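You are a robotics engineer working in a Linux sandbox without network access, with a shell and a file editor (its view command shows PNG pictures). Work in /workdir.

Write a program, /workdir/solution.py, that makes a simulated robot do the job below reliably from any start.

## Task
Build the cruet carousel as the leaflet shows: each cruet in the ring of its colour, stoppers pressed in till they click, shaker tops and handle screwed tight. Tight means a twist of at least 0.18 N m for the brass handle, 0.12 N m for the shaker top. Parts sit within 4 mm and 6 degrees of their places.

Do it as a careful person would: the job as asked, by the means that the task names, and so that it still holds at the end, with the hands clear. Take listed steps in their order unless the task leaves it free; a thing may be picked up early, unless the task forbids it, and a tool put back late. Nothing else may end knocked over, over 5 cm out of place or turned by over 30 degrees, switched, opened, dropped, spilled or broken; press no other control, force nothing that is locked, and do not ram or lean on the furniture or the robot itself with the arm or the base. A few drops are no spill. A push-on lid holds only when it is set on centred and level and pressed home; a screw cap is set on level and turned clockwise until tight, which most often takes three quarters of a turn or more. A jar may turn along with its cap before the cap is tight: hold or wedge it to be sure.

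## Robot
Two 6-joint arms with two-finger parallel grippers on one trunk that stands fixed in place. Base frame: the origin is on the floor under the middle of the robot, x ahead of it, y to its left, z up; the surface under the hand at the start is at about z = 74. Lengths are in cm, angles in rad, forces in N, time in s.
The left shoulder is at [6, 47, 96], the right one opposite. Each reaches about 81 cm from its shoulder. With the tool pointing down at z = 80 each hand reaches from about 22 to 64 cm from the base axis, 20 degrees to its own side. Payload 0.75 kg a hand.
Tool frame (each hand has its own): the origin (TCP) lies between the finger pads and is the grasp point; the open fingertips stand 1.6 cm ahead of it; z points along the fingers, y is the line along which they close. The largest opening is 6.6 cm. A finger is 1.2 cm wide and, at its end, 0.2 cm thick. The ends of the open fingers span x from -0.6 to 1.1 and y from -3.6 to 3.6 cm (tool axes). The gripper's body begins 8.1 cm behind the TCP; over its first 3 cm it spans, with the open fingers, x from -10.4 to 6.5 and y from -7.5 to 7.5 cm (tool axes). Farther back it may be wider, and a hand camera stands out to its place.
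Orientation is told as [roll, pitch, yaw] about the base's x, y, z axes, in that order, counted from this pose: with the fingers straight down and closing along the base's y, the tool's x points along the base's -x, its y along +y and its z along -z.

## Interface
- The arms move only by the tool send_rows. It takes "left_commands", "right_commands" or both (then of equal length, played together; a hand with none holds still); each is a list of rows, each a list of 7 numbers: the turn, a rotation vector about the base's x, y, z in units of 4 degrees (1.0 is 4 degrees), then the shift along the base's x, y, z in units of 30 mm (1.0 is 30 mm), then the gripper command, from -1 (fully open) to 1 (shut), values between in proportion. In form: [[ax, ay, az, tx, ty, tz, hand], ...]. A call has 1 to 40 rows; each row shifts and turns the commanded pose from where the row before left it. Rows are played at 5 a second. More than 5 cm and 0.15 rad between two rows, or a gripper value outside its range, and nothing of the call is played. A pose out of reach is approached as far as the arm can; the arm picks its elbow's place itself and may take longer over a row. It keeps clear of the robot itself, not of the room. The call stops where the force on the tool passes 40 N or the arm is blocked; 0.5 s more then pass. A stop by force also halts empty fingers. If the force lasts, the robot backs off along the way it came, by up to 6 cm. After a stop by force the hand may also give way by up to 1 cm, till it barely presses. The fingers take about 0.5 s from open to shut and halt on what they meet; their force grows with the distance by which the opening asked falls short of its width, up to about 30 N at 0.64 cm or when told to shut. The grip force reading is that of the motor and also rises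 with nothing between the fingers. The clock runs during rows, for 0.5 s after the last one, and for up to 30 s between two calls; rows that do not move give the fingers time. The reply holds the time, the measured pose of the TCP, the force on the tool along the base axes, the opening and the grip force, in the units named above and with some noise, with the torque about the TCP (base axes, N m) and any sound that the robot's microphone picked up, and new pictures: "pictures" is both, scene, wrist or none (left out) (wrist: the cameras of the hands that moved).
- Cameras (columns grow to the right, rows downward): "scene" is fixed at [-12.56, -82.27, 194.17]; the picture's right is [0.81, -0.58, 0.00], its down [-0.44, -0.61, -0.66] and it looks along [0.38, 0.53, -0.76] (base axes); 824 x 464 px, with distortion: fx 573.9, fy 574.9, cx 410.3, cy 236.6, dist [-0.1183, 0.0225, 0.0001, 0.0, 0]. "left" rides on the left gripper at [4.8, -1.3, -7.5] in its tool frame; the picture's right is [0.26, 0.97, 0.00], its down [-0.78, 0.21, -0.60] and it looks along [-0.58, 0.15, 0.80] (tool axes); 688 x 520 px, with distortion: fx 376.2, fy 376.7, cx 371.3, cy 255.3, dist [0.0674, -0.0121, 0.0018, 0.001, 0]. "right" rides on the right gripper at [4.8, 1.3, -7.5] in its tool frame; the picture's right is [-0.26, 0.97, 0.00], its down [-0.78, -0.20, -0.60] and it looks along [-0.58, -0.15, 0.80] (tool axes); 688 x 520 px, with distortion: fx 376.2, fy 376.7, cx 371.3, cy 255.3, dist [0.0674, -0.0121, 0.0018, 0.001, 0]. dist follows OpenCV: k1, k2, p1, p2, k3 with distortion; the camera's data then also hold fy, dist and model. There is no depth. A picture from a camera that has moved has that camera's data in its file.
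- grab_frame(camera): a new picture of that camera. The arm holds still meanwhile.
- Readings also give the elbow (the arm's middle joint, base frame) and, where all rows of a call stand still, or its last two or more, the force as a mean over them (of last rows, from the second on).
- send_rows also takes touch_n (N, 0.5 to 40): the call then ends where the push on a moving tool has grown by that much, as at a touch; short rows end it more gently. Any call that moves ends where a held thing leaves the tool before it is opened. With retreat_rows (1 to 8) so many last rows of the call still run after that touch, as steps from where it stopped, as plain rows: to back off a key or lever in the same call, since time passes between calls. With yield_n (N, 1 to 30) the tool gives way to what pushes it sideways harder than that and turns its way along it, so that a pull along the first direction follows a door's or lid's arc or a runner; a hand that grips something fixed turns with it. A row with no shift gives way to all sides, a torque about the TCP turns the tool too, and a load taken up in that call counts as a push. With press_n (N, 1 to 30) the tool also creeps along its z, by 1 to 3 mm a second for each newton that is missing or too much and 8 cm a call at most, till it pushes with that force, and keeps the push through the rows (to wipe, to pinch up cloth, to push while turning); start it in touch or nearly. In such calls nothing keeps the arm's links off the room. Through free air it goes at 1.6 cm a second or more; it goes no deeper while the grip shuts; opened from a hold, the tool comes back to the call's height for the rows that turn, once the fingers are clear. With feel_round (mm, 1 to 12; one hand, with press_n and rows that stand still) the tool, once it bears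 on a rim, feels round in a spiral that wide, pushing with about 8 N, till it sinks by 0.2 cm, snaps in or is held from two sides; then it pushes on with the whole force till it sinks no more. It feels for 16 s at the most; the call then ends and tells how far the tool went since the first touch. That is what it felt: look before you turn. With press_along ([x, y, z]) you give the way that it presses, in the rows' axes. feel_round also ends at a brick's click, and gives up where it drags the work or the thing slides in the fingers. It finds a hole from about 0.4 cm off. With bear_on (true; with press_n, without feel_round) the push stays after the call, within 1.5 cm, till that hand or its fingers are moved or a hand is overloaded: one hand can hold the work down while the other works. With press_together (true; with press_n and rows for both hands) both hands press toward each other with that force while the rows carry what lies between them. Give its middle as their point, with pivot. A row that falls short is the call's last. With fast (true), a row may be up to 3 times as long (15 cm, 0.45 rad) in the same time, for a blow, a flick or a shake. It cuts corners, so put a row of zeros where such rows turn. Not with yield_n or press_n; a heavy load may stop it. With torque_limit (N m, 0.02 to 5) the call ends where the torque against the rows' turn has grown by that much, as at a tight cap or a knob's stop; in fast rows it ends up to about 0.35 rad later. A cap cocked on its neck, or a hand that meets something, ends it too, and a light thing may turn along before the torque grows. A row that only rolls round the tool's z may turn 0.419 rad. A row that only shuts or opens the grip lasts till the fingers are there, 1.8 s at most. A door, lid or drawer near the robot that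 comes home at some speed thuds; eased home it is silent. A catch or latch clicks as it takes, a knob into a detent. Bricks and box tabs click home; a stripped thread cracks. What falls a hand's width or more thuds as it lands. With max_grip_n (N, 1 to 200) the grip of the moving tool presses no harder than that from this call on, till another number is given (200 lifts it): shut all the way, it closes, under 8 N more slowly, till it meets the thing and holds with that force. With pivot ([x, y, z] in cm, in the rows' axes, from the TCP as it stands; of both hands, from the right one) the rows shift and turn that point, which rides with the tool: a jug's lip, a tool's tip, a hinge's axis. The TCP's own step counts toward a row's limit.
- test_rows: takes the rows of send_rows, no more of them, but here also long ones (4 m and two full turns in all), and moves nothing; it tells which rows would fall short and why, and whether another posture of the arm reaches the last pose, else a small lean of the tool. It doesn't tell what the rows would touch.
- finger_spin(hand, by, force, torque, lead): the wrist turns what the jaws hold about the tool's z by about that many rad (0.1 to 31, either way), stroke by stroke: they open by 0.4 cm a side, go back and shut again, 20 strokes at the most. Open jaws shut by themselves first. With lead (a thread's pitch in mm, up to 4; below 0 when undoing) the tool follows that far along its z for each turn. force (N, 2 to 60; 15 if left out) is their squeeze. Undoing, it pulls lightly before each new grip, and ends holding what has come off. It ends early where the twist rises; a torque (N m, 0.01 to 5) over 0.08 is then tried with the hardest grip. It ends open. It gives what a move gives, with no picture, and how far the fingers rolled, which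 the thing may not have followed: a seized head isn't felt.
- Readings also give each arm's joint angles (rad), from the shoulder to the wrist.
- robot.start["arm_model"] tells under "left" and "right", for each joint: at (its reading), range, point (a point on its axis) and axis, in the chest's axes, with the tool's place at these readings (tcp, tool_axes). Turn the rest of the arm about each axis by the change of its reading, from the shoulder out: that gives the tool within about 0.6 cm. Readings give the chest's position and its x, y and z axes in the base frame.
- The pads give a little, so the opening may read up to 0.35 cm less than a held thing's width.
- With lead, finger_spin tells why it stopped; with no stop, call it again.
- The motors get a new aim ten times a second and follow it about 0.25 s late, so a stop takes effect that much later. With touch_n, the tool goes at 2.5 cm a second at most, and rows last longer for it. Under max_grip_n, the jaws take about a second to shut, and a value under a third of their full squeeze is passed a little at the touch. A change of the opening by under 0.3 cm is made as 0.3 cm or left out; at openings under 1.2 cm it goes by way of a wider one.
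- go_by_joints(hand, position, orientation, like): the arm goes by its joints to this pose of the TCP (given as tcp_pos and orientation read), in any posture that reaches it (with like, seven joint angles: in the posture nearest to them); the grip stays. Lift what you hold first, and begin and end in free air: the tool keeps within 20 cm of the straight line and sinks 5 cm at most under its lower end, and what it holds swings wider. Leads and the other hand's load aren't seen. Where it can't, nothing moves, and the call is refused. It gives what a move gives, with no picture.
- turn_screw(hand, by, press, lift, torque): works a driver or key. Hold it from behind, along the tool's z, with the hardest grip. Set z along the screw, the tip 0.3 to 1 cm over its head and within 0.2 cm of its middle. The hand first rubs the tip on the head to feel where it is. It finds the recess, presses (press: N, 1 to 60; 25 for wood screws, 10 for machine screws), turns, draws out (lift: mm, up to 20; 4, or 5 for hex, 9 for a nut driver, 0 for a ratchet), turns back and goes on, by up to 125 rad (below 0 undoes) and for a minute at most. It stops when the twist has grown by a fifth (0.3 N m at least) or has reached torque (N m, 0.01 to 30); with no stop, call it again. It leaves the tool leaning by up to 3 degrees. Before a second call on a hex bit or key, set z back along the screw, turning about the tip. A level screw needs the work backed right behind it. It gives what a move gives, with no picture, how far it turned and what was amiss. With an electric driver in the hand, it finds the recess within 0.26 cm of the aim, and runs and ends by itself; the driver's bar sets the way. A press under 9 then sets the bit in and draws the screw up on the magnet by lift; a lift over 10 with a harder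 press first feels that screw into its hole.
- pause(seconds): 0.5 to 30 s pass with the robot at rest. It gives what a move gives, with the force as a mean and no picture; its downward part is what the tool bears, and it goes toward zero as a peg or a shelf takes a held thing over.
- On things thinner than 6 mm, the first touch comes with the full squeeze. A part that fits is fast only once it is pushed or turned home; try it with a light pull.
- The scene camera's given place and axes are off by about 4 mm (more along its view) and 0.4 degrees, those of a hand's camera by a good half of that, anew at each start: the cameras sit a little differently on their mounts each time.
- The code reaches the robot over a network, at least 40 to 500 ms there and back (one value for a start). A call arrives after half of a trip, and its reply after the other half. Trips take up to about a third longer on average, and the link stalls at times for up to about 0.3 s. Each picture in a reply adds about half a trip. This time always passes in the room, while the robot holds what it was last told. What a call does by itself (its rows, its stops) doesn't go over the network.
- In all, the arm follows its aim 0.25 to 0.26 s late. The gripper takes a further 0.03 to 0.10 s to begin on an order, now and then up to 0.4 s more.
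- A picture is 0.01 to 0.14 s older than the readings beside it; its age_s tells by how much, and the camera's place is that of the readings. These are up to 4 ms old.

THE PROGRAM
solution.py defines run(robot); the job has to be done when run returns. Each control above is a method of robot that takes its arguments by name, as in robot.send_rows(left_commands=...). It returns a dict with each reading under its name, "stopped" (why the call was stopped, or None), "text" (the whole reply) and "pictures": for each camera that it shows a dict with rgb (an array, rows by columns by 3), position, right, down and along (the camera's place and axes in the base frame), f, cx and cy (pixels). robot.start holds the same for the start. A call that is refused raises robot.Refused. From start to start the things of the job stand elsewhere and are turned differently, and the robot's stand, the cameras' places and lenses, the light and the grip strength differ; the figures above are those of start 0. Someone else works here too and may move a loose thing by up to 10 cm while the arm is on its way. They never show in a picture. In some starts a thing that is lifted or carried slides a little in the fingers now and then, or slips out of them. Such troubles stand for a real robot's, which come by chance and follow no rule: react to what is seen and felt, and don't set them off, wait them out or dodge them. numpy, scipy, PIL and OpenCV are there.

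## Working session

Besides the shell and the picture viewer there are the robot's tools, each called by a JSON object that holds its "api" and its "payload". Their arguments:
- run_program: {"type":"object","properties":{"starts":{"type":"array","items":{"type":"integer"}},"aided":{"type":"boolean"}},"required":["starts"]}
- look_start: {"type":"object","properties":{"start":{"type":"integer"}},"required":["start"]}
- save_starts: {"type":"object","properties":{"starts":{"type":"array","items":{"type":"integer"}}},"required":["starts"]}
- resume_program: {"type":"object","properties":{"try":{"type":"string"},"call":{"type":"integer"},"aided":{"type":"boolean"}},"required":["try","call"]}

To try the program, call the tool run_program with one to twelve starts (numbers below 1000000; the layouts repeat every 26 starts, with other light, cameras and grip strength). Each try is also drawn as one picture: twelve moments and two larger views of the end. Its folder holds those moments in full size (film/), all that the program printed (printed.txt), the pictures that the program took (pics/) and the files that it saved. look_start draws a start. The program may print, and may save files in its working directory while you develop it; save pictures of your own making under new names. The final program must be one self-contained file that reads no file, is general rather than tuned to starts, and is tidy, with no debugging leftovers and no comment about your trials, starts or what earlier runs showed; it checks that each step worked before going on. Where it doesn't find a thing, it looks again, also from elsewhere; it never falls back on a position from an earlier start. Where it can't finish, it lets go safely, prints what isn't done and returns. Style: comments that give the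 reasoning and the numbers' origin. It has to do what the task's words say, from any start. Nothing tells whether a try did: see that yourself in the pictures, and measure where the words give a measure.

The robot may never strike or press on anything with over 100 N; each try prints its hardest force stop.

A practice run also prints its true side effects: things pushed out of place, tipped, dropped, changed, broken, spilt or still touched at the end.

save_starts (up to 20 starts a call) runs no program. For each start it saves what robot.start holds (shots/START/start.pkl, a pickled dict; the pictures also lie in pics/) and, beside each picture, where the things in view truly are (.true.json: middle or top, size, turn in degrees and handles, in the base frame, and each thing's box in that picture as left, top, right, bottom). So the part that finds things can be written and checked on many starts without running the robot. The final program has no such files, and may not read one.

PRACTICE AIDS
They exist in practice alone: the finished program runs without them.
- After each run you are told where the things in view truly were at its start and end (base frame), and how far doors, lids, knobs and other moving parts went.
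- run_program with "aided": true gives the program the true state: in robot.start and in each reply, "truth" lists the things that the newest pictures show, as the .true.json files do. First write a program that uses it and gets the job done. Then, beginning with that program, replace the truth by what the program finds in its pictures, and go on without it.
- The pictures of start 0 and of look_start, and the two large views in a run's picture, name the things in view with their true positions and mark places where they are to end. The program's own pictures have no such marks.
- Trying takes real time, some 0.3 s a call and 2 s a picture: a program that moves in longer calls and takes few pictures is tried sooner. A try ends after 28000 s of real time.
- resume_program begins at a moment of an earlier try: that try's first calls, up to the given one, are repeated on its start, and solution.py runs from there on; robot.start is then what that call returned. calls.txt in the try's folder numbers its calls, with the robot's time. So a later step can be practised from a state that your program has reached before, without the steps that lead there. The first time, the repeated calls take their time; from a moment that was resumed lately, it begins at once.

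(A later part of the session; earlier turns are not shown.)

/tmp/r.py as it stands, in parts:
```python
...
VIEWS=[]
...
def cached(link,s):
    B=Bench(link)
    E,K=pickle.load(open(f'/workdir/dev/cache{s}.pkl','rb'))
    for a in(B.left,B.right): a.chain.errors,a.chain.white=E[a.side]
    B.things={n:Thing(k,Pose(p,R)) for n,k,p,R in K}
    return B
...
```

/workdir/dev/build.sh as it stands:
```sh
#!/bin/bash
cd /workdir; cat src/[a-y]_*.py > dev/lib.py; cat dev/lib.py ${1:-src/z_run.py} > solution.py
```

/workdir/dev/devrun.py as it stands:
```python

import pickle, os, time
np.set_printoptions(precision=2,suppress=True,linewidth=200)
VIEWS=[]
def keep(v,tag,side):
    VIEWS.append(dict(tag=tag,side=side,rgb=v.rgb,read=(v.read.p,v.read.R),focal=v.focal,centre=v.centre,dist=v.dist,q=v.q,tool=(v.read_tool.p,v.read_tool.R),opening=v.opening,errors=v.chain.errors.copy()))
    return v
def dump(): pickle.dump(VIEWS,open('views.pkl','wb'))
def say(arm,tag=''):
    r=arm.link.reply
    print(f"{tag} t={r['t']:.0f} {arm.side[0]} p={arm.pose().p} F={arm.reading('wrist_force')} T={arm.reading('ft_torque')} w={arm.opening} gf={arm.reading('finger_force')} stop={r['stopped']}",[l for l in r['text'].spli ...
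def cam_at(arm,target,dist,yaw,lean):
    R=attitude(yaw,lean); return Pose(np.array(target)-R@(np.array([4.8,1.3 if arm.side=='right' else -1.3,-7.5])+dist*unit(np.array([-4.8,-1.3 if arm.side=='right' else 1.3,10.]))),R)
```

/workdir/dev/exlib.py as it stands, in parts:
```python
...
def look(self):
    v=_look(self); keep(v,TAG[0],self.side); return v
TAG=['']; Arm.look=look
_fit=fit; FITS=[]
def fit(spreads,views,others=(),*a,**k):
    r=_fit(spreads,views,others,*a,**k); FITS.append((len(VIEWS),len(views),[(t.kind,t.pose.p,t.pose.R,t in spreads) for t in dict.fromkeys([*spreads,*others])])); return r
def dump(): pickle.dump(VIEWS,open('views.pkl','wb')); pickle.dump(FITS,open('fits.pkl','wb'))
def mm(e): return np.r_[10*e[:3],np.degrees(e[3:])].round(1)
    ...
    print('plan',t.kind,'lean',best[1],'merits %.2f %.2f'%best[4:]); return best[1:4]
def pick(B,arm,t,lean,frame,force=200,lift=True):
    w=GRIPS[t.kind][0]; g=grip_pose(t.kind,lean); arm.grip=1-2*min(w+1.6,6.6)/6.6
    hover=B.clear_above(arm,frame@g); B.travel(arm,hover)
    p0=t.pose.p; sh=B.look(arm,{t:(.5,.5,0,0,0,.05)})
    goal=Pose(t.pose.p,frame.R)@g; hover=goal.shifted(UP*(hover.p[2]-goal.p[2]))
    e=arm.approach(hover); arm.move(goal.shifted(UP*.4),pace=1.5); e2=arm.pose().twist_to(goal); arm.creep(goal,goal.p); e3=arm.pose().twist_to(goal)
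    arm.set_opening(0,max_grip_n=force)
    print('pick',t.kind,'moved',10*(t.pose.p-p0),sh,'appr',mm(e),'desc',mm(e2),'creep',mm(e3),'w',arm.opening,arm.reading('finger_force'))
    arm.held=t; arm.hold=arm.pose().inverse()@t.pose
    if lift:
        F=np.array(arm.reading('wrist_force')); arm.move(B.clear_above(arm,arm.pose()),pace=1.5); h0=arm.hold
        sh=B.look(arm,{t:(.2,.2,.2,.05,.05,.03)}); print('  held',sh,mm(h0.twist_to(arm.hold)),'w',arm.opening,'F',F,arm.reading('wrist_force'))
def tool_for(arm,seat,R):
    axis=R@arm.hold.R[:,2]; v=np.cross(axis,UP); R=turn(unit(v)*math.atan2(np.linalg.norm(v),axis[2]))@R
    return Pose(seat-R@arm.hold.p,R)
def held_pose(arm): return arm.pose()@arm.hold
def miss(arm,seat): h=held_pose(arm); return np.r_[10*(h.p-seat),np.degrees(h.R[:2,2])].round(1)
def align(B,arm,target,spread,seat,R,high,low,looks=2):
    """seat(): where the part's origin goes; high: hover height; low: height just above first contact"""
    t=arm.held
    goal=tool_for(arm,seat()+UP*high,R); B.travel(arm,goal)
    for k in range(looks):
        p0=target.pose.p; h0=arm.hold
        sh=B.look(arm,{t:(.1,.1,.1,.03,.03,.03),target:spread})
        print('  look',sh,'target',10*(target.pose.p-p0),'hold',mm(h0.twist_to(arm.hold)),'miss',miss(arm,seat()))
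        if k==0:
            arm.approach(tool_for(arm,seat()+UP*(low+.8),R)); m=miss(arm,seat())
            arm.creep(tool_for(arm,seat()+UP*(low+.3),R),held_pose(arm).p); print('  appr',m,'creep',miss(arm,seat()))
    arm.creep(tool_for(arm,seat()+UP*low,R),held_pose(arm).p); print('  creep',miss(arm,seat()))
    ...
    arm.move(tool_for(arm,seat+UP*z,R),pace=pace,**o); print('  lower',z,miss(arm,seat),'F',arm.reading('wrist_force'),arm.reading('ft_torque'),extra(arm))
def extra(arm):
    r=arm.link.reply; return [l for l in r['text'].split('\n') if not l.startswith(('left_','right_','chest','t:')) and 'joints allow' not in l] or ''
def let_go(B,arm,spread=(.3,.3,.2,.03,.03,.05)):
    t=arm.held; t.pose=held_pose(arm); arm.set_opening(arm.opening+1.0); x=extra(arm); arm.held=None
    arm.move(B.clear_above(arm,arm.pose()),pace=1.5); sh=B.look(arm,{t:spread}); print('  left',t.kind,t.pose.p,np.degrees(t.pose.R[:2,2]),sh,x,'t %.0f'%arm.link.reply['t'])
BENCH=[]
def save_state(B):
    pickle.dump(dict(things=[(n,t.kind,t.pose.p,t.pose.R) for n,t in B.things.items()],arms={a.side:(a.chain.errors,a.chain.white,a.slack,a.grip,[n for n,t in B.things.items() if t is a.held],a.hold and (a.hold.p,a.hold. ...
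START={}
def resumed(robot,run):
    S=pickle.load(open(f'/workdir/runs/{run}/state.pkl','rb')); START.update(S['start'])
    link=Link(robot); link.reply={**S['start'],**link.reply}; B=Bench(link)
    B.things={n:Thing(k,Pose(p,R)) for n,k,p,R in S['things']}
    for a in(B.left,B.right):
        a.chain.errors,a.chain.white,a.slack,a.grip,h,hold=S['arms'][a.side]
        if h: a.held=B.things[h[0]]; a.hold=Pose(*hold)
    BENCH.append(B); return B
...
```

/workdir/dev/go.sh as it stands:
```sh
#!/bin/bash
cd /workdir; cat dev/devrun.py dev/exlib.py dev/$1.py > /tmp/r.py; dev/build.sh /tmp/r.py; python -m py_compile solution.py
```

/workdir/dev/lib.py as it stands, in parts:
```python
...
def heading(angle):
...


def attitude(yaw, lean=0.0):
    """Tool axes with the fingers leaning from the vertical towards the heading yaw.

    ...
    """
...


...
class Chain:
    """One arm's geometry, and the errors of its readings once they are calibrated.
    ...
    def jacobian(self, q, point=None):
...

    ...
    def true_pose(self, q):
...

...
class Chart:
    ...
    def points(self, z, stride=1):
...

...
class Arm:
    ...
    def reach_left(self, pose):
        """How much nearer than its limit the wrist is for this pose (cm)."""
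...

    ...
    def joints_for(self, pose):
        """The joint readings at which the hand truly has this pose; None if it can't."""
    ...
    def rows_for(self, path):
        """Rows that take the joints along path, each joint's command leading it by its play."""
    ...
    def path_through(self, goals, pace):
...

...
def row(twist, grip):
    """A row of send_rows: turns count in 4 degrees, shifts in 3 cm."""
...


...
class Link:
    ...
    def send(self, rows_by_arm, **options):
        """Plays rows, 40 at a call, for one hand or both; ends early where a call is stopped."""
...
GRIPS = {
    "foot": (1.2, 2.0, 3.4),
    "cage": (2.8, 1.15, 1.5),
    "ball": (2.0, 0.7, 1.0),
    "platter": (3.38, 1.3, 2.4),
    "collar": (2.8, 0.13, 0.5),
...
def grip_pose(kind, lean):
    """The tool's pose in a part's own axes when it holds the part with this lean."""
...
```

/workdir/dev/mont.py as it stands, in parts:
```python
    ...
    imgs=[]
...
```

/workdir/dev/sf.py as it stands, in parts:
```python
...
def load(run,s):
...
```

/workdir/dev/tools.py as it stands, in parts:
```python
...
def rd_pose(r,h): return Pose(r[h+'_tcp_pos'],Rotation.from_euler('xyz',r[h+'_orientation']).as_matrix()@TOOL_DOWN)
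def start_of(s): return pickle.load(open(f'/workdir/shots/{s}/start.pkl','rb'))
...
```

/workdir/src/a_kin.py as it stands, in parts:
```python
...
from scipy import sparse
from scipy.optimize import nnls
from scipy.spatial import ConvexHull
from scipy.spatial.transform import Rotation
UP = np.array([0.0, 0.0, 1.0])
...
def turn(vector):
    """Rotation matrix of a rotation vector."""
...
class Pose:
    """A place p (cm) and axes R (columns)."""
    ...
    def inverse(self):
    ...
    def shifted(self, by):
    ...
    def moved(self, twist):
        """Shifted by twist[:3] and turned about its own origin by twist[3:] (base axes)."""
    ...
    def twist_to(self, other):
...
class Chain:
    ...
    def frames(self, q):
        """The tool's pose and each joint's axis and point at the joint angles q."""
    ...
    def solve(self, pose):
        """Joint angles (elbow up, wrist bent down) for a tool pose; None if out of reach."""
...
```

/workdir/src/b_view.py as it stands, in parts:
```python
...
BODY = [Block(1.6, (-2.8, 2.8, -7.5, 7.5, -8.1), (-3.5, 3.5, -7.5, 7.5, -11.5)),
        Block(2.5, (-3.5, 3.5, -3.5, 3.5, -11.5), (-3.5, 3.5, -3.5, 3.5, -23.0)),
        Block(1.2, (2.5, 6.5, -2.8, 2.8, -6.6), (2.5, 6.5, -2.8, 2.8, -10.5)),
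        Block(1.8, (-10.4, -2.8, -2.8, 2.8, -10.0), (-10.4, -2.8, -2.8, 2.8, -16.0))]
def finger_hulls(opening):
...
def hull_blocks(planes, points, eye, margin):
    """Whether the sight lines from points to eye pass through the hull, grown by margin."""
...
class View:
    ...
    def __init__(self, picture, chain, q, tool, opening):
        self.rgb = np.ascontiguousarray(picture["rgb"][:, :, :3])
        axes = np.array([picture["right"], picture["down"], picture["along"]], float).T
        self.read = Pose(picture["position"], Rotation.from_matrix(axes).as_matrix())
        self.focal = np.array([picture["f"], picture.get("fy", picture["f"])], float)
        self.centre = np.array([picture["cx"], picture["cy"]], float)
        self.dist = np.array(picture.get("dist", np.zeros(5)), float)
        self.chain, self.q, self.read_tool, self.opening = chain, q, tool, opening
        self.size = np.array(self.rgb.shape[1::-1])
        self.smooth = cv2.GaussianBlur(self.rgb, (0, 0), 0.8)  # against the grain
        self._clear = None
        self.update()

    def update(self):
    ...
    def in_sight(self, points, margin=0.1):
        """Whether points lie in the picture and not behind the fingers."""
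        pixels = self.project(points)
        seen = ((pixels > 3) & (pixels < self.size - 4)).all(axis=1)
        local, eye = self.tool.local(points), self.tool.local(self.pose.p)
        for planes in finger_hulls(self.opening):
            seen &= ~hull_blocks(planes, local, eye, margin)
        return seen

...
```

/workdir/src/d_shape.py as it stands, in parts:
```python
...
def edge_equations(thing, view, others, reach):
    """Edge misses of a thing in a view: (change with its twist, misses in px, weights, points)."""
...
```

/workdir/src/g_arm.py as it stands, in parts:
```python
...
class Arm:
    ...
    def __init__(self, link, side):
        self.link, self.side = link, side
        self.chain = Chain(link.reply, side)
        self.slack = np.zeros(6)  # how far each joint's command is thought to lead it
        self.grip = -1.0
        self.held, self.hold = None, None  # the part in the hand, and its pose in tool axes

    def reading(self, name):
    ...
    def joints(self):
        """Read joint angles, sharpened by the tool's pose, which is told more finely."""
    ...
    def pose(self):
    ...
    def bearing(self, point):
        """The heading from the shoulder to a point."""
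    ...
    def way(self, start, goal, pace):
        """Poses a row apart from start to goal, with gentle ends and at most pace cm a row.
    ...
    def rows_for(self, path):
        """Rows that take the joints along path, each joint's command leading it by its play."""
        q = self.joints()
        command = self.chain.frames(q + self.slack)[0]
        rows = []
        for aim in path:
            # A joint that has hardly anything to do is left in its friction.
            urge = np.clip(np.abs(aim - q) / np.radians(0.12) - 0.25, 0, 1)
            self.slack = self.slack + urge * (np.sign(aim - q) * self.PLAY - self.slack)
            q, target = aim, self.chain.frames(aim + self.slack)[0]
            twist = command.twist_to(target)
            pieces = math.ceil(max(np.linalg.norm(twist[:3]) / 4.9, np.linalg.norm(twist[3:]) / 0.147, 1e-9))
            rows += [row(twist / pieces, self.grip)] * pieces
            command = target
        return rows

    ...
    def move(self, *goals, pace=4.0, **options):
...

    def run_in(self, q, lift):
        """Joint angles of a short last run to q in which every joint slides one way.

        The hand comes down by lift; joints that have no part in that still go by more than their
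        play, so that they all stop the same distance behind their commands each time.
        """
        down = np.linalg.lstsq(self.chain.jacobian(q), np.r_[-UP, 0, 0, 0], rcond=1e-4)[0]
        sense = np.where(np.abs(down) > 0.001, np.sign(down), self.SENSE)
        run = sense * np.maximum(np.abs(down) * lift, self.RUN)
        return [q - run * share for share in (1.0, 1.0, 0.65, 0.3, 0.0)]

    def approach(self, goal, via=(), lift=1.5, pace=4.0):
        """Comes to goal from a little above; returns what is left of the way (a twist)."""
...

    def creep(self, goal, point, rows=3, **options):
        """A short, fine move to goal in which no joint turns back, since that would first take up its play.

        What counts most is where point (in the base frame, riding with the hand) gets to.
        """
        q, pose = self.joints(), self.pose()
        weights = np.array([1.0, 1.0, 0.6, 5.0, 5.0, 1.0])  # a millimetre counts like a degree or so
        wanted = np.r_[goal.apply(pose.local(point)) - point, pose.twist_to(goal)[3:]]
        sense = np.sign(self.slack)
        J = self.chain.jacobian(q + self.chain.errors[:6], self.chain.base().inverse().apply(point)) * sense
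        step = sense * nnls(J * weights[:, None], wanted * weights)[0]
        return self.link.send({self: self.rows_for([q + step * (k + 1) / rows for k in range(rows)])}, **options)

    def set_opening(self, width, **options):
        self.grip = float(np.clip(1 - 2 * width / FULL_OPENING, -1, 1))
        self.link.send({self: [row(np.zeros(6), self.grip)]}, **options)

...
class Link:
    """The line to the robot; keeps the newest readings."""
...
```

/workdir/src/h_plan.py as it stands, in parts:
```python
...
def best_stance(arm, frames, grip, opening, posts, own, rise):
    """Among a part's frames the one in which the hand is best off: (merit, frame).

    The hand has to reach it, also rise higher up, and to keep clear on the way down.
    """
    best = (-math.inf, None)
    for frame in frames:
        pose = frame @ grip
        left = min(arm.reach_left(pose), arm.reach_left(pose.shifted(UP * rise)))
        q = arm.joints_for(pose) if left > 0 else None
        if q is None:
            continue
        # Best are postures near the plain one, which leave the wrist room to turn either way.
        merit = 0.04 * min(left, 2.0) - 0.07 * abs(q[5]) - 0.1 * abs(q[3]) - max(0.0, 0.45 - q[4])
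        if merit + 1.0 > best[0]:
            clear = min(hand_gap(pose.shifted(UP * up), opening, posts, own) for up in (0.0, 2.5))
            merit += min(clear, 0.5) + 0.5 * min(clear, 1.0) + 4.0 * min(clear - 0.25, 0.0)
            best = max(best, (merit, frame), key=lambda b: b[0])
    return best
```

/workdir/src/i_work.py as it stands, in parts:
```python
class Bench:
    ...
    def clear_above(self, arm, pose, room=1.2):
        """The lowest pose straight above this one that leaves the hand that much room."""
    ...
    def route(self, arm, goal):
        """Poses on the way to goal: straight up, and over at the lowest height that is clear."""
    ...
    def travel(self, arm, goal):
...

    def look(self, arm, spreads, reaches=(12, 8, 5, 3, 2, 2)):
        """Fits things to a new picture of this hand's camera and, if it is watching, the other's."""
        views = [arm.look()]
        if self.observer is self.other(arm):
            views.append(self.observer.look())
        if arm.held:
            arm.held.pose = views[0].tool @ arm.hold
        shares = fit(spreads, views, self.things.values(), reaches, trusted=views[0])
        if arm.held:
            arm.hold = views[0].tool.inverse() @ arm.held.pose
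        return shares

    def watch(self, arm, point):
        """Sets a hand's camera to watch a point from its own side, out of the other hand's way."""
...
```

View /workdir/v/a.png

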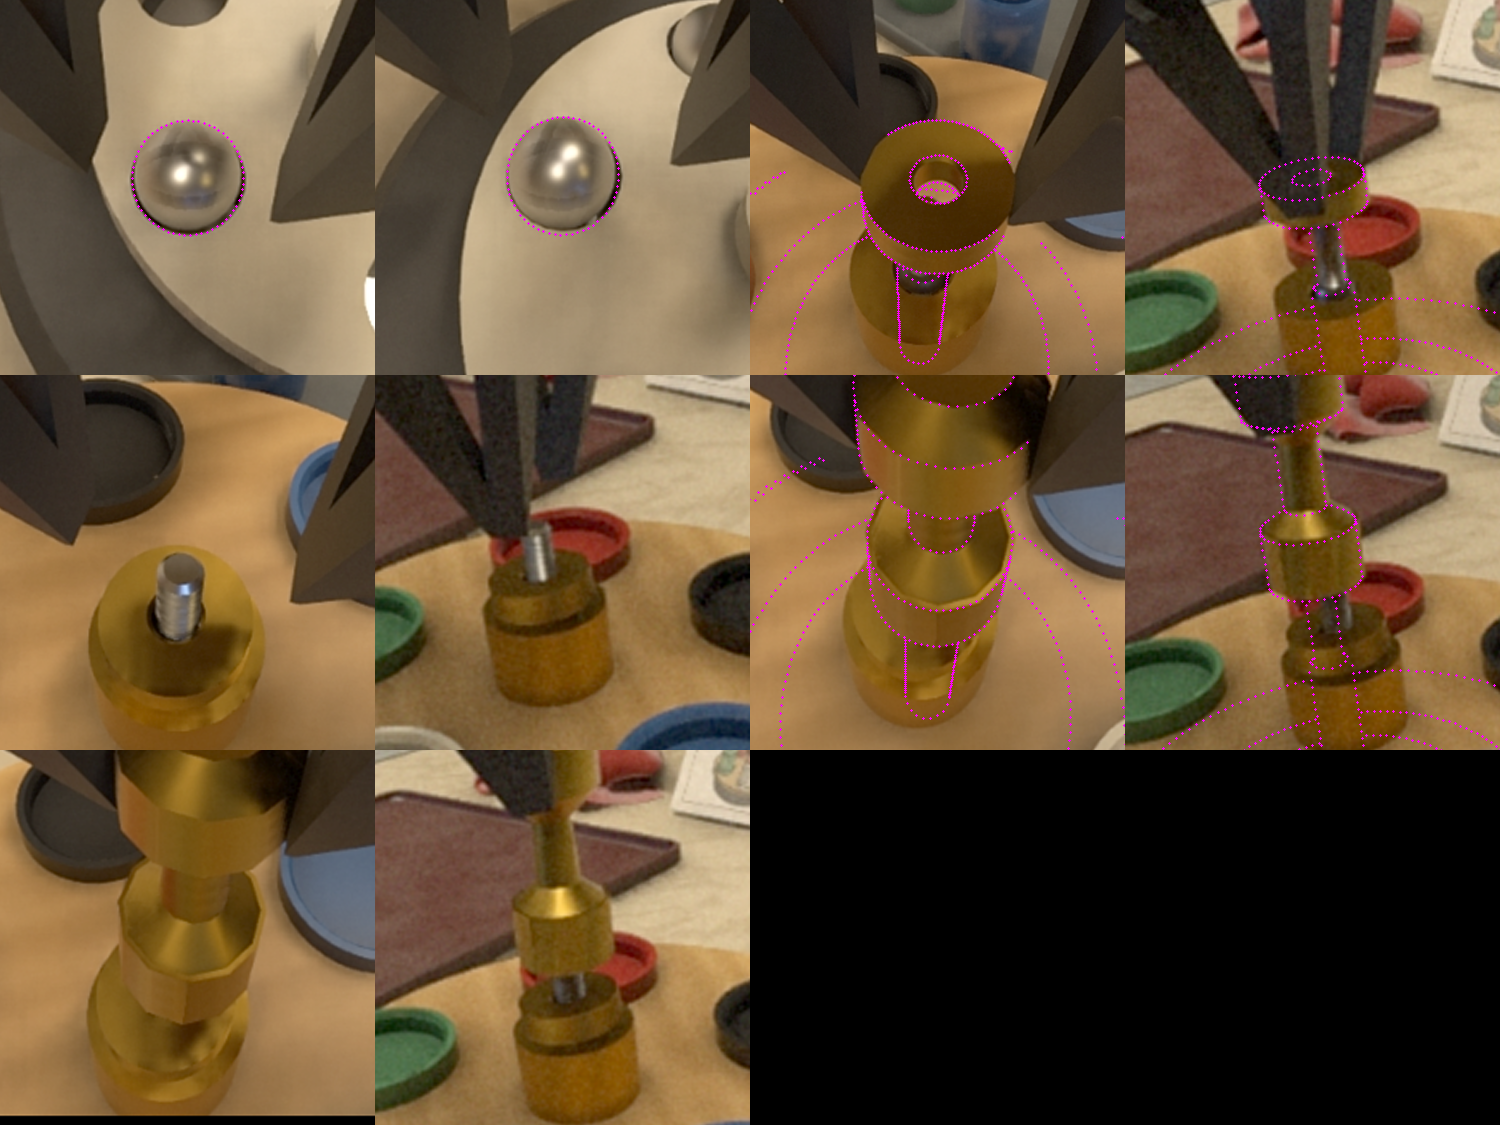

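```bash
cd /workdir; python - <<'E'
def sub(f,a,b,n=1):
    s=open(f).read(); assert a in s,(f,a); open(f,'w').write(s.replace(a,b,n))
s=open('src/d_shape.py').read()
a=s.index('def fit(')
s=s[:a]+'''def fit(loose, views, others=(), reaches=(8, 5, 3, 2, 2), trusted=None):
    """Moves things until their edges lie on those of the pictures; returns for each the share that do.

    loose lists (things, spread): these things may be off together, about the first one's origin, by
    six sizes (cm, rad) along the base axes, or by twists given as rows. Each view but the trusted
    one may be shifted by the half millimetre that the calibration leaves.
    """
    bases = [np.diag(spread) if np.ndim(spread) == 1 else np.array(spread) for _, spread in loose]
    bases = [basis[np.abs(basis).sum(axis=1) > 0] for basis in bases]
    ends = np.cumsum([0] + [len(basis) for basis in bases])
    twists = {thing: np.zeros((ends[-1], 6)) for group, _ in loose for thing in group}
    for (group, _), basis, first in zip(loose, bases, ends):
        for thing in group:
            swing = np.cross(basis[:, 3:], thing.pose.p - group[0].pose.p)
            twists[thing][first:first + len(basis)] = np.c_[basis[:, :3] + swing, basis[:, 3:]]
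    total, others = np.zeros(ends[-1]), list(dict.fromkeys([*twists, *others]))
    for reach in reaches:
        H, g = np.eye(len(total)), -total
        tally = {thing: np.array([0.0, 5.0]) for thing in twists}
        for view in views:
            N = np.zeros((len(total) + 4,) * 2)
            for thing, twist in twists.items():
                J, offset, weight, _ = edge_equations(thing, view, others, reach)
                A = np.c_[J[:, :3] * (0.0 if view is trusted else 0.05), J @ twist.T, offset]
                N += A.T @ (A * weight[:, None])
                tally[thing] += weight.sum(), len(weight)
            N = N[3:, 3:] - N[3:, :3] @ np.linalg.solve(N[:3, :3] + np.eye(3), N[:3, 3:])
            H, g = H + N[:-1, :-1], g + N[:-1, -1]
        step = np.linalg.solve(H, g)
        total = total + step
        for thing, twist in twists.items():
            thing.pose = thing.pose.moved(step @ twist)
    return {thing: good / count for thing, (good, count) in tally.items()}
'''
open('src/d_shape.py','w').write(s)
sub('src/b_view.py','''        local, eye = self.tool.local(points), self.tool.local(self.pose.p)
        for planes in finger_hulls(self.opening):
            seen &= ~hull_blocks(planes, local, eye, margin)
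''','''        hands = [(self.tool, finger_hulls(self.opening))] + self.other_hands
        for tool, hulls in hands if seen.any() else ():
            local, eye = tool.local(points[seen]), tool.local(self.pose.p)
            seen[seen] = ~np.any([hull_blocks(planes, local, eye, margin) for planes in hulls], axis=0)
''')
sub('src/b_view.py','''        self._clear = None
        self.update()''','''        self.other_hands = []  # (pose, hulls) of a hand that works in this view
        self._clear = None
        self.update()''')
sub('src/i_work.py','''    def look(self, arm, spreads,''','''    def look(self, arm, loose,''')
sub('src/i_work.py','''            views.append(self.observer.look())
''','''            views.append(self.observer.look())
            views[1].other_hands.append((views[0].tool, finger_hulls(arm.opening) + [block.planes for block in BODY]))
''')
sub('src/i_work.py','fit(spreads,','fit(loose,')
s=open('src/g_arm.py').read()
a=s.index('    def creep('); b=s.index('    def set_opening(')
s=s[:a]+s[b:]
s=s.replace('''        command = self.chain.frames(q + self.slack)[0]
        rows = []''','''        command = self.chain.frames(q + self.slack + self.strain)[0]
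        rows, self.strain, self.aim = [], np.zeros(6), path[-1]''')
s=s.replace('''        self.grip = -1.0
''','''        self.strain = np.zeros(6)  # and how much farther, since something is in the hand's way
        self.aim = None
        self.grip = -1.0
''')
s=s.replace('''    def run_in(''','''    def push(self, goal, pace=0.5, **options):
        """Moves to a goal that something may keep the hand from; returns what is left of the way."""
        if not self.move(goal, pace=pace, **options):
            self.strain = self.aim - self.joints()
        return self.pose().twist_to(goal)

    def run_in(''')
open('src/g_arm.py','w').write(s)
sub('src/a_kin.py','from scipy.optimize import nnls\n','')
s=open('dev/exlib.py').read()
a=s.index('_fit=fit'); b=s.index('def dump')
s=s[:a]+'''_fit=fit; FITS=[]; LOG=[]
def fit(loose,views,others=(),*a,**k):
    r=_fit(loose,views,others,*a,**k); FITS.append((len(VIEWS),len(views),[(t.kind,t.pose.p,t.pose.R,t in r) for t in dict.fromkeys([*r,*others])])); return r
def sh(r): return ' '.join('%s %.2f'%(t.kind,x) for t,x in r.items())
_call=Link.call
def call(self,name,**k):
    r=_call(self,name,**k); LOG.append((name,k,{a:b for a,b in r.items() if a!='pictures'})); return r
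Link.call=call
'''+s[b:].replace("def dump(): ","def dump(): pickle.dump(LOG,open('log.pkl','wb')); ")
a=s.index('def pick('); b=s.index('def tool_for')
s=s[:a]+'''def pick(B,arm,t,lean,frame,force=200,lift=True,loose=None):
    w=GRIPS[t.kind][0]; g=grip_pose(t.kind,lean); arm.grip=1-2*min(w+1.6,6.6)/6.6
    hover=B.clear_above(arm,frame@g); B.travel(arm,hover)
    p0=t.pose.p; r=B.look(arm,loose or [([t],(.5,.5,0,0,0,.05))])
    goal=Pose(t.pose.p,frame.R)@g; hover=goal.shifted(UP*(hover.p[2]-goal.p[2]))
    e=arm.approach(hover); arm.move(goal.shifted(UP*.3),pace=1.5); e2=arm.pose().twist_to(goal); arm.move(goal,pace=.3); e3=arm.pose().twist_to(goal)
    arm.set_opening(0,max_grip_n=force)
    print('pick',t.kind,'moved',10*(t.pose.p-p0),'%.2f'%r[t],'appr',mm(e)[:3],'desc',mm(e2)[:3],'fin',mm(e3)[:3],'w',arm.opening)
    arm.held=t; arm.hold=arm.pose().inverse()@t.pose
    if lift:
        arm.move(B.clear_above(arm,arm.pose()),pace=1.5); h0=arm.hold
        r=B.look(arm,[([t],(.2,.2,.2,.05,.05,.03))]); print('  held',sh(r),mm(h0.twist_to(arm.hold)),'w',arm.opening)
'''+s[b:]
a=s.index('def align('); b=s.index('def extra')
s=s[:a]+'''def align(B,arm,loose,seat,R,entry,tol=.08,look=True):
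    t=arm.held
    if look:
        goal=tool_for(arm,seat()+UP*(entry+1.),R); arm.approach(goal,via=B.route(arm,goal.shifted(UP*1.5))); s0=seat(); h0=arm.hold
        r=B.look(arm,[([t],(.1,.1,.1,.03,.03,.03))]+loose)
        print('  look',sh(r),'target',10*(seat()-s0),'hold',mm(h0.twist_to(arm.hold)),'miss',miss(arm,seat()))
    for k in range(5):
        arm.approach(tool_for(arm,seat()+UP*(entry+.35),R)); m=miss(arm,seat()); print('  appr',m,end='')
        if np.hypot(*m[:2])<tol*10: break
    print()
def dip(arm,seat,z):
    arm.push(arm.pose().shifted(UP*(seat[2]+z-held_pose(arm).p[2])),pace=.3); print('  dip',z,miss(arm,seat),'F',arm.reading('wrist_force'),extra(arm))
def lower(arm,seat,R,z,pace=.6,**o):
    arm.push(tool_for(arm,seat+UP*z,R),pace=pace,**o); print('  lower',z,miss(arm,seat),'F',arm.reading('wrist_force'),arm.reading('ft_torque'),extra(arm))
'''+s[b:]
s=s.replace("sh=B.look(arm,{t:spread}); print('  left',t.kind,t.pose.p,np.degrees(t.pose.R[:2,2]),sh,","r=B.look(arm,[([t],spread)]); print('  left',t.kind,t.pose.p,np.degrees(t.pose.R[:2,2]),sh(r),")
s=s.replace("(a.chain.errors,a.chain.white,a.slack,a.grip,","(a.chain.errors,a.chain.white,a.slack+a.strain,a.grip,")
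open('dev/exlib.py','w').write(s)
E
cat > dev/ex9.py <<'E'
def go(robot):
    B=resumed(robot,'011_start1'); T=B.things; L,R=B.left,B.right; foot=T['foot']; t=T['handle']; B.observer=R
    for n in('foot','cage','platter','collar'): T[n].pose.p[:2]=31.98,-5.78
    T['collar'].pose=Pose([31.98,-5.78,80.88]); stack=[T[n] for n in('platter','foot','collar')]
    TAG[0]='handle'; seat=lambda: foot.pose.p+UP*7.68; Rr=L.pose().R
    L.move(L.pose().shifted(UP*4.5))
    align(B,L,[(stack,(.2,.2,0,0,0,.05))],seat,Rr,1.47)
    dip(L,seat(),.9); dip(L,seat(),.4); dip(L,seat(),0)
    print(sh(B.look(L,[([t],(.1,.1,.3,.03,.03,0))])),miss(L,seat()))
    lower(L,seat(),Rr,miss(L,seat())[2]/10)
    let_go(B,L)
    B.watch(L,foot.pose.p+UP*10)
    fr=Pose(t.pose.p,turn(UP*R.bearing(t.pose.p)))
    pick(B,R,t,0,fr,lift=False)
E
dev/go.sh ex9
```

```text
(no output)
```

{"api": "resume_program", "payload": {"try": "011_start1", "call": 167}}

```text
start 1: the program ran to its end; ended at 289 s after 27 calls; force stops 0; side effects: none; picture: runs/012_start1/film.png
truly, at the start (base frame, cm): carousel foot middle [36.4, -3.1, 78.6], turned 101.0 degrees; ball cage middle [48.6, -39.0, 75.4], turned -90.0 degrees; steel ball middle [33.0, 38.5, 75.5], turned 161.0 degrees; steel ball middle [28.9, 33.7, 75.5], turned -120.0 degrees; steel ball middle [26.3, 28.8, 75.5], turned -90.0 degrees; steel ball middle [26.3, 24.2, 75.5], turned -90.0 degrees; steel ball middle [26.3, 19.6, 75.5], turned -90.0 degrees; steel ball middle [26.3, 15.0, 75.5], turned -90.0 degrees; bamboo platter middle [43.3, 22.7, 76.1], turned -90.0 degrees; brass collar middle [39.4, 38.8, 74.9], turned -94.0 degrees; soy bottle middle [51.9, -27.0, 78.3], turned 170.0 degrees; vinegar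 bottle middle [37.8, -43.1, 78.3], turned 108.0 degrees; chilli pot middle [44.3, -20.3, 76.9], turned -90.0 degrees; chilli pot lid middle [38.9, -28.9, 75.9], turned -105.0 degrees; salt shaker middle [45.1, -28.9, 77.5], turned 72.0 degrees; pepper shaker middle [37.8, -18.7, 77.5], turned 8.0 degrees
truly, at the end (base frame, cm): carousel foot middle [31.2, -5.7, 78.6], turned 101.0 degrees; ball cage middle [31.2, -5.6, 76.5], turned -45.0 degrees; bamboo platter middle [31.1, -5.7, 79.2], turned -121.0 degrees; brass collar middle [26.3, -2.8, 79.0], turned -156.0 degrees; soy bottle middle [51.9, -27.0, 78.3], turned 170.0 degrees; vinegar bottle middle [37.8, -43.1, 78.3], turned 108.0 degrees; chilli pot middle [44.3, -20.3, 76.9], turned -90.0 degrees; chilli pot lid middle [38.9, -28.9, 75.9], turned -105.0 degrees; salt shaker middle [45.1, -28.9, 77.5], turned 72.0 degrees; pepper shaker middle [37.8, -18.7, 77.5], turned 8.0 degrees; brass handle middle [45.8, 37.5, 77.6], turned -90.0 degrees; bottle stopper middle [31.1, -18.4, 75.7], turned -45.0 degrees; bottle stopper middle [52.6, -19.9, 75.7], turned 26.0 degrees; shaker top middle [36.2, -36.5, 75.3], turned 104.0 degrees; shaker top middle [26.7, -40.9, 75.3], turned -113.0 degrees; cruet tray middle [39.8, -31.5, 74.6], turned -90.0 degrees
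  look handle 0.11 platter 0.47 foot 0.20 collar 0.10 target [0.16 0.65 0.  ] hold [-0.1  0.6  1.  -0.7  0.2  0.2] miss [ 6.1  4.  16.2 -0.8 -1.7]
  appr [ 1.2  2.1 19.8  0.  -0.1]  appr [-1.  -2.4 18.1  0.   0. ]  appr [-0.5 -1.4 18.3  0.   0.1]  appr [ 1.5  3.3 17.7 -0.1 -0.4]  appr [-1.2 -2.4 19.9 -0.   0.3]
  dip 0.9 [-2.1 -1.8  7.8  0.1  0.3] F [0.9, -0.9, 2.3] 
  dip 0.4 [-2.7 -0.5  1.7  0.1  0.2] F [2.2, -2.5, 2.0] 
  dip 0 [-3.1 -0.4 -1.9  0.1  0.3] F [1.7, -1.2, 2.4] 
handle 0.10 [-3.8 -0.8 -2.3  0.9  0.8]
  lower -0.22999999999999998 [-2.3  2.9 -6.   0.3 -0.7] F [-5.1, 11.0, -1.1] [-0.18, 0.05, -0.01] 
  left handle [31.76 -5.34 81.07] [ 0.12 -1.25] handle 0.15  t 277
pick handle moved [ 0.14 -0.11  0.  ] 0.13 appr [-1.4 -3.3 -1.2] desc [ 2.6 -0.1 -3.3] fin [-0.7  1.4  2.1] w 0.0
```

```bash
cd /workdir; tail -2 runs/011_start1/calls.txt; cat > dev/ex10.py <<'E'
def go(robot):
    link=Link(robot); B=cached(link,1); a=B.right; out=[]
    for D in(58,50):
        g=Pose(np.array([6,-47,92.])+D*heading(.9),attitude(.9,.1)); print('left',a.reach_left(g))
        a.approach(g); a.approach(g)
        def rec(tag): out.append((D,tag,a.joints(),a.pose().twist_to(g),a.reading('wrist_force'),link.reply['t']))
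        for i in range(8): link.call('pause',seconds=.5); rec('pause')
        for i in range(12): link.send({a:[row(np.zeros(6),-1)]}); rec('zero')
        for i in range(6): link.send({a:[row(np.zeros(6),-1)]*8}); rec('zero8')
        a.approach(g); rows=a.rows_for(a.path_through([a.chain.true_pose(a.run_in(a.joints_for(g),1.5)[0])],4)[:-1]+a.run_in(a.joints_for(g),1.5))
        R=np.array(rows); R[-1,:6]-=R[:,:6].sum(0)
        for i in range(10): link.send({a:R.tolist()}); rec('loop')
        z=np.r_[0,0,1,0,0,0.]
        for i in range(10): link.send({a:[row(z*k,-1) for k in(1,1,0,-.5,-.5,-.4,-.3,-.2,-.1)]}); rec('vert')
    pickle.dump(out,open('out.pkl','wb'))
E
dev/go.sh ex10
```

```text
205 298.8 s grab_frame
206 299.2 s grab_frame
```

{"api": "run_program", "payload": {"starts": [1]}}

```text
start 1: the program ran to its end; ended at 174 s after 98 calls; force stops 0; side effects: none; picture: runs/013_start1/film.png
truly, at the start (base frame, cm): carousel foot middle [36.4, -3.1, 78.6], turned 101.0 degrees; ball cage middle [48.6, -39.0, 75.4], turned -90.0 degrees; steel ball middle [33.0, 38.5, 75.5], turned 161.0 degrees; steel ball middle [28.9, 33.7, 75.5], turned -120.0 degrees; steel ball middle [26.3, 28.8, 75.5], turned -90.0 degrees; steel ball middle [26.3, 24.2, 75.5], turned -90.0 degrees; steel ball middle [26.3, 19.6, 75.5], turned -90.0 degrees; steel ball middle [26.3, 15.0, 75.5], turned -90.0 degrees; bamboo platter middle [43.3, 22.7, 76.1], turned -90.0 degrees; brass collar middle [39.4, 38.8, 74.9], turned -94.0 degrees; soy bottle middle [51.9, -27.0, 78.3], turned 170.0 degrees; vinegar bottle middle [37.8, -43.1, 78.3], turned 108.0 degrees; chilli pot middle [44.3, -20.3, 76.9], turned -90.0 degrees; chilli pot lid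 middle [38.9, -28.9, 75.9], turned -105.0 degrees; salt shaker middle [45.1, -28.9, 77.5], turned 72.0 degrees; pepper shaker middle [37.8, -18.7, 77.5], turned 8.0 degrees
truly, at the end (base frame, cm): carousel foot middle [36.4, -3.1, 78.6], turned 101.0 degrees; ball cage middle [48.6, -39.0, 75.4], turned -90.0 degrees; steel ball middle [33.0, 38.5, 75.5], turned 161.0 degrees; steel ball middle [28.9, 33.7, 75.5], turned -120.0 degrees; steel ball middle [26.3, 28.8, 75.5], turned -90.0 degrees; steel ball middle [26.3, 24.2, 75.5], turned -90.0 degrees; steel ball middle [26.3, 19.6, 75.5], turned -90.0 degrees; steel ball middle [26.3, 15.0, 75.5], turned -90.0 degrees; bamboo platter middle [43.3, 22.7, 76.1], turned -90.0 degrees; brass collar middle [39.4, 38.8, 74.9], turned -94.0 degrees; soy bottle middle [51.9, -27.0, 78.3], turned 170.0 degrees; vinegar bottle middle [37.8, -43.1, 78.3], turned 108.0 degrees; chilli pot middle [44.3, -20.3, 76.9], turned -90.0 degrees; chilli pot lid middle [38.9, -28.9, 75.9], turned -105.0 degrees; salt shaker middle [45.1, -28.9, 77.5], turned 72.0 degrees; pepper shaker middle [37.8, -18.7, 77.5], turned 8.0 degrees
left 0.9951308342582124
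left 8.651775228072758
```

```bash
cd /workdir/dev; cat > t26.py <<'E'
from tools import *
O=pickle.load(open(f'../runs/013_start1/out.pkl','rb')); r,t=heading(.9),heading(.9+np.pi/2)
for D in(58,50):
  for tag in('pause','zero','zero8','loop','vert'):
    X=[o for o in O if o[:2]==(D,tag)]; q=np.degrees([o[2] for o in X]); e=10*np.array([[o[3][:3]@r,o[3][:3]@t,o[3][2]] for o in X])
    print(D,tag,'q sd',q.std(0),'mm sd',e.std(0),'rad',e[:,0].round(1),'tan',e[:,1].round(1))
E
python t26.py
```

```text
58 pause q sd [0.02 0.02 0.15 0.02 0.1  0.04] mm sd [0.22 0.18 0.8 ] rad [-1.2 -1.1 -0.9 -0.9 -0.7 -0.7 -0.6 -0.6] tan [1.  1.  1.  0.9 0.8 0.7 0.6 0.5]
58 zero q sd [0.01 0.05 0.07 0.   0.07 0.04] mm sd [0.08 0.11 0.58] rad [-0.5 -0.6 -0.6 -0.6 -0.6 -0.5 -0.5 -0.5 -0.4 -0.4 -0.4 -0.3] tan [0.5 0.5 0.5 0.4 0.4 0.3 0.3 0.3 0.2 0.2 0.3 0.2]
58 zero8 q sd [0.01 0.04 0.05 0.02 0.05 0.01] mm sd [0.05 0.16 0.42] rad [-0.3 -0.3 -0.3 -0.3 -0.4 -0.4] tan [ 0.2 -0.1 -0.1 -0.1 -0.2 -0.3]
58 loop q sd [0.09 0.36 0.61 0.12 0.38 0.1 ] mm sd [0.7  1.09 1.84] rad [-0.1  0.6 -0.9  1.   0.6 -0.3  1.1 -0.  -0.8 -0.6] tan [ 2.1  1.8  0.6  1.4 -0.3 -1.9  0.7  0.3  0.4  0.5]
58 vert q sd [0.02 0.1  0.41 0.13 0.24 0.04] mm sd [0.69 0.29 1.96] rad [ 0.6  1.7  2.  -0.2  0.1  0.3  1.6  1.2  0.7  1.1] tan [ 0.5  0.6 -0.2 -0.2 -0.1 -0.3 -0.1  0.1  0.  -0.2]
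50 pause q sd [0.01 0.04 0.04 0.   0.04 0.01] mm sd [0.09 0.12 0.4 ] rad [-0.4 -0.3 -0.2 -0.2 -0.2 -0.2 -0.1 -0. ] tan [ 0.2  0.2  0.1  0.1  0.   0.  -0.1 -0.2]
50 zero q sd [0.02 0.05 0.03 0.   0.05 0.02] mm sd [0.07 0.2  0.42] rad [-0.  -0.1 -0.1  0.   0.   0.   0.1  0.1  0.1 -0.  -0.1 -0.1] tan [-0.2 -0.3 -0.3 -0.2 -0.2 -0.2 -0.3 -0.3 -0.3 -0.7 -0.7 -0.7]
50 zero8 q sd [0.02 0.   0.04 0.   0.04 0.02] mm sd [0.05 0.13 0.2 ] rad [-0.   0.  -0.   0.1  0.1  0.1] tan [-0.8 -0.9 -1.  -1.1 -1.1 -1.2]
50 loop q sd [0.09 0.17 0.34 0.06 0.22 0.13] mm sd [0.99 0.79 1.12] rad [-1.   0.8 -0.  -1.5 -0.6  0.3  0.9  1.2  0.9  1.8] tan [-0.6  1.8  1.1 -0.9  0.3  0.9  0.1  0.2  0.5 -0.4]
50 vert q sd [0.02 0.05 0.19 0.06 0.16 0.03] mm sd [0.52 0.19 0.87] rad [ 0.1  1.2  0.7  0.2  1.1 -0.7  0.4  0.3  0.2  0.2] tan [-0.2 -0.2 -0.5 -0.7 -0.6 -0.6 -0.6 -0.6 -0.7 -0.7]
```

```bash
cd /workdir; python - <<'E'
def sub(f,a,b,n=1):
    s=open(f).read(); assert a in s,(f,a); open(f,'w').write(s.replace(a,b,n))
sub('dev/exlib.py',"""        if np.hypot(*m[:2])<tol*10: break
""","""        if np.hypot(*m[:2])<tol*10: break
        arm.strain=(1-1/(k+2))*(arm.aim-arm.joints())
""")
sub('src/h_plan.py','0.04 * min(left, 2.0)','0.04 * min(left, 6.0)')
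E
dev/go.sh ex9
```

```text
(no output)
```

{"api": "resume_program", "payload": {"try": "011_start1", "call": 206}}

```text
start 1: the program ran to its end; ended at 335 s after 27 calls; force stops 0; side effects: tt handle is still touched; picture: runs/014_start1/film.png
truly, at the start (base frame, cm): carousel foot middle [36.4, -3.1, 78.6], turned 101.0 degrees; ball cage middle [48.6, -39.0, 75.4], turned -90.0 degrees; steel ball middle [33.0, 38.5, 75.5], turned 161.0 degrees; steel ball middle [28.9, 33.7, 75.5], turned -120.0 degrees; steel ball middle [26.3, 28.8, 75.5], turned -90.0 degrees; steel ball middle [26.3, 24.2, 75.5], turned -90.0 degrees; steel ball middle [26.3, 19.6, 75.5], turned -90.0 degrees; steel ball middle [26.3, 15.0, 75.5], turned -90.0 degrees; bamboo platter middle [43.3, 22.7, 76.1], turned -90.0 degrees; brass collar middle [39.4, 38.8, 74.9], turned -94.0 degrees; soy bottle middle [51.9, -27.0, 78.3], turned 170.0 degrees; vinegar bottle middle [37.8, -43.1, 78.3], turned 108.0 degrees; chilli pot middle [44.3, -20.3, 76.9], turned -90.0 degrees; chilli pot lid middle [38.9, -28.9, 75.9], turned -105.0 degrees; salt shaker middle [45.1, -28.9, 77.5], turned 72.0 degrees; pepper shaker middle [37.8, -18.7, 77.5], turned 8.0 degrees
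truly, at the end (base frame, cm): carousel foot middle [31.2, -5.7, 78.6], turned 101.0 degrees; ball cage middle [31.2, -5.6, 76.5], turned -45.0 degrees; bamboo platter middle [31.2, -5.7, 79.2], turned -120.0 degrees; brass collar middle [31.2, -5.6, 81.3], turned -132.0 degrees; soy bottle middle [51.9, -27.0, 78.3], turned 170.0 degrees; vinegar bottle middle [37.8, -43.1, 78.3], turned 108.0 degrees; chilli pot middle [44.3, -20.3, 76.9], turned -90.0 degrees; chilli pot lid middle [38.9, -28.9, 75.9], turned -105.0 degrees; salt shaker middle [45.1, -28.9, 77.5], turned 72.0 degrees; pepper shaker middle [37.8, -18.7, 77.5], turned 8.0 degrees; brass handle middle [31.2, -5.7, 85.6], turned -143.0 degrees; bottle stopper middle [52.6, -19.9, 75.7], turned 26.0 degrees; shaker top middle [36.2, -36.5, 75.3], turned 104.0 degrees; shaker top middle [26.7, -40.9, 75.3], turned -113.0 degrees; cruet tray middle [39.8, -31.5, 74.6], turned -90.0 degrees; bearing tray middle [39.8, 26.5, 74.6], turned -90.0 degrees
  look handle 0.19 platter 0.48 foot 0.24 collar 0.21 target [0.36 0.71 0.  ] hold [ 0.1  0.1  0.   0.1 -0.2 -0. ] miss [-1.8 -3.1 22.   0.1 -0.1]
  appr [ 2.1 -0.5 19.  -0.4  0.1]  appr [ 0.6  0.9 18.3 -0.1  0.1]  appr [-1.   0.8 19.5 -0.1  0. ]  appr [ 1.1  0.6 17.   0.  -0.2]  appr [ 0.3  0.8 17.   0.  -0.2]
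  dip 0.9 [ 2.  -2.2 14.2 -0.3  0.6] F [2.6, -4.2, 9.3] 
  dip 0.4 [ 4.8 -7.2 13.8 -0.9  1.9] F [1.6, -3.7, 10.4] 
  dip 0 [  8.1 -14.4  12.9  -1.6   3.7] F [4.0, -7.4, 13.6] 
handle 0.29 [  8.  -12.7  13.4  -0.9   1.3]
  lower 1.34 [ 1.3 -0.2  9.2  0.  -0.2] F [8.3, -15.1, -2.1] [-0.04, -0.1, -0.02] 
  left handle [32.13 -5.74 82.42] [-0.92  0.13] handle 0.38  t 324
pick handle moved [-0.41 -0.41  0.  ] 0.49 appr [ 0.7  0.6 -1.6] desc [ 0.7 -1.8 -3.7] fin [ 0.5 -0.6  1.3] w 2.49
```

```bash
cd /workdir/dev; cat > stiff.py <<'E'
from tools import *
def leads(run,s,side):
    LOG=pickle.load(open(f'/workdir/runs/{run}/log.pkl','rb')); ch=Chain(start_of(s%26),side); c=None; out=[]; seg=0
    for name,k,r in LOG:
        P=rd_pose(r,side); q=ch.solve(P)
        if q is None: c=None; continue
        if c is None or r['stopped'] or 'joints allow' in r['text'] or name in('finger_spin',) or 'press_n' in k: c=P; seg+=1
        elif name=='send_rows':
            for x in k.get(side+'_commands',[]): c=c.moved(np.r_[np.array(x[3:6])*3,np.radians(np.array(x[:3])*4)])
        qc=ch.solve(c)
        if qc is None or name!='send_rows' or side+'_commands' not in k: continue
        J=ch.jacobian(q); tau=J[:3].T@np.array(r[side+'_wrist_force'])/100+J[3:].T@np.array(r[side+'_ft_torque'])
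        out.append(np.r_[seg,np.degrees(qc-q),tau,r[side+'_wrist_force']])
    return np.array(out)
if __name__=='__main__':
    X=leads(sys.argv[1],int(sys.argv[1].split('start')[1]),sys.argv[2])
    for x in X: print(int(x[0]),x[1:7],x[7:13],x[13:])
E
python stiff.py 014_start1 left | head -14
cat > ex11.py <<'E'
def stack_of(T): return [T[n] for n in('platter','foot','collar')]
def go(robot):
    B=resumed(robot,'014_start1'); T=B.things; L,R=B.left,B.right; foot=T['foot']; t=T['handle']; B.observer=L; link=B.link
    TAG[0]='screw'; R.held=None
    def height():
        r=B.look(R,[([t],(.03,.03,.3,0,0,0)),(stack_of(T),(.05,.05,.05,0,0,.03))],(8,5,3,2,2)); return '%.2f (%.2f)'%(10*(t.pose.p[2]-T['collar'].pose.p[2]-.8),r[t])
    def roll(a,n,**o):
        q0=R.joints()[5]; link.send({R:[row(np.r_[0,0,0,0,0,a/n],R.grip)]*n+[row(np.zeros(6),R.grip)]*2},**o); return np.degrees(R.joints()[5]-q0)
    print('h',height())
    R.set_opening(3.6); roll(1.5,4)
    for k in range(12):
        R.set_opening(0,max_grip_n=200); d=roll(-3.0,8,torque_limit=.15); st=link.reply['stopped']
        print(k,'turned %.0f'%d,R.reading('ft_torque'),R.reading('wrist_force'),R.opening,extra(R),'h',height())
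        if st: break
        R.set_opening(3.6); roll(3.0,8)
    for k in range(6):
        d=roll(-.05,1); print('more %.1f'%d,R.reading('ft_torque'),R.reading('wrist_force'),R.opening,extra(R))
    print('h',height())
E
./go.sh ex11; tail -1 ../runs/014_start1/calls.txt
```

```text
233 334.8 s send_rowsTraceback (most recent call last):
  File "/workdir/dev/stiff.py", line 16, in <module>
    X=leads(sys.argv[1],int(sys.argv[1].split('start')[1]),sys.argv[2])
  File "/workdir/dev/stiff.py", line 5, in leads
    P=rd_pose(r,side); q=ch.solve(P)
  File "/workdir/dev/tools.py", line 5, in rd_pose
    def rd_pose(r,h): return Pose(r[h+'_tcp_pos'],Rotation.from_euler('xyz',r[h+'_orientation']).as_matrix()@TOOL_DOWN)
                                  ~^^^^^^^^^^^^^^
KeyError: 'left_tcp_pos'
```

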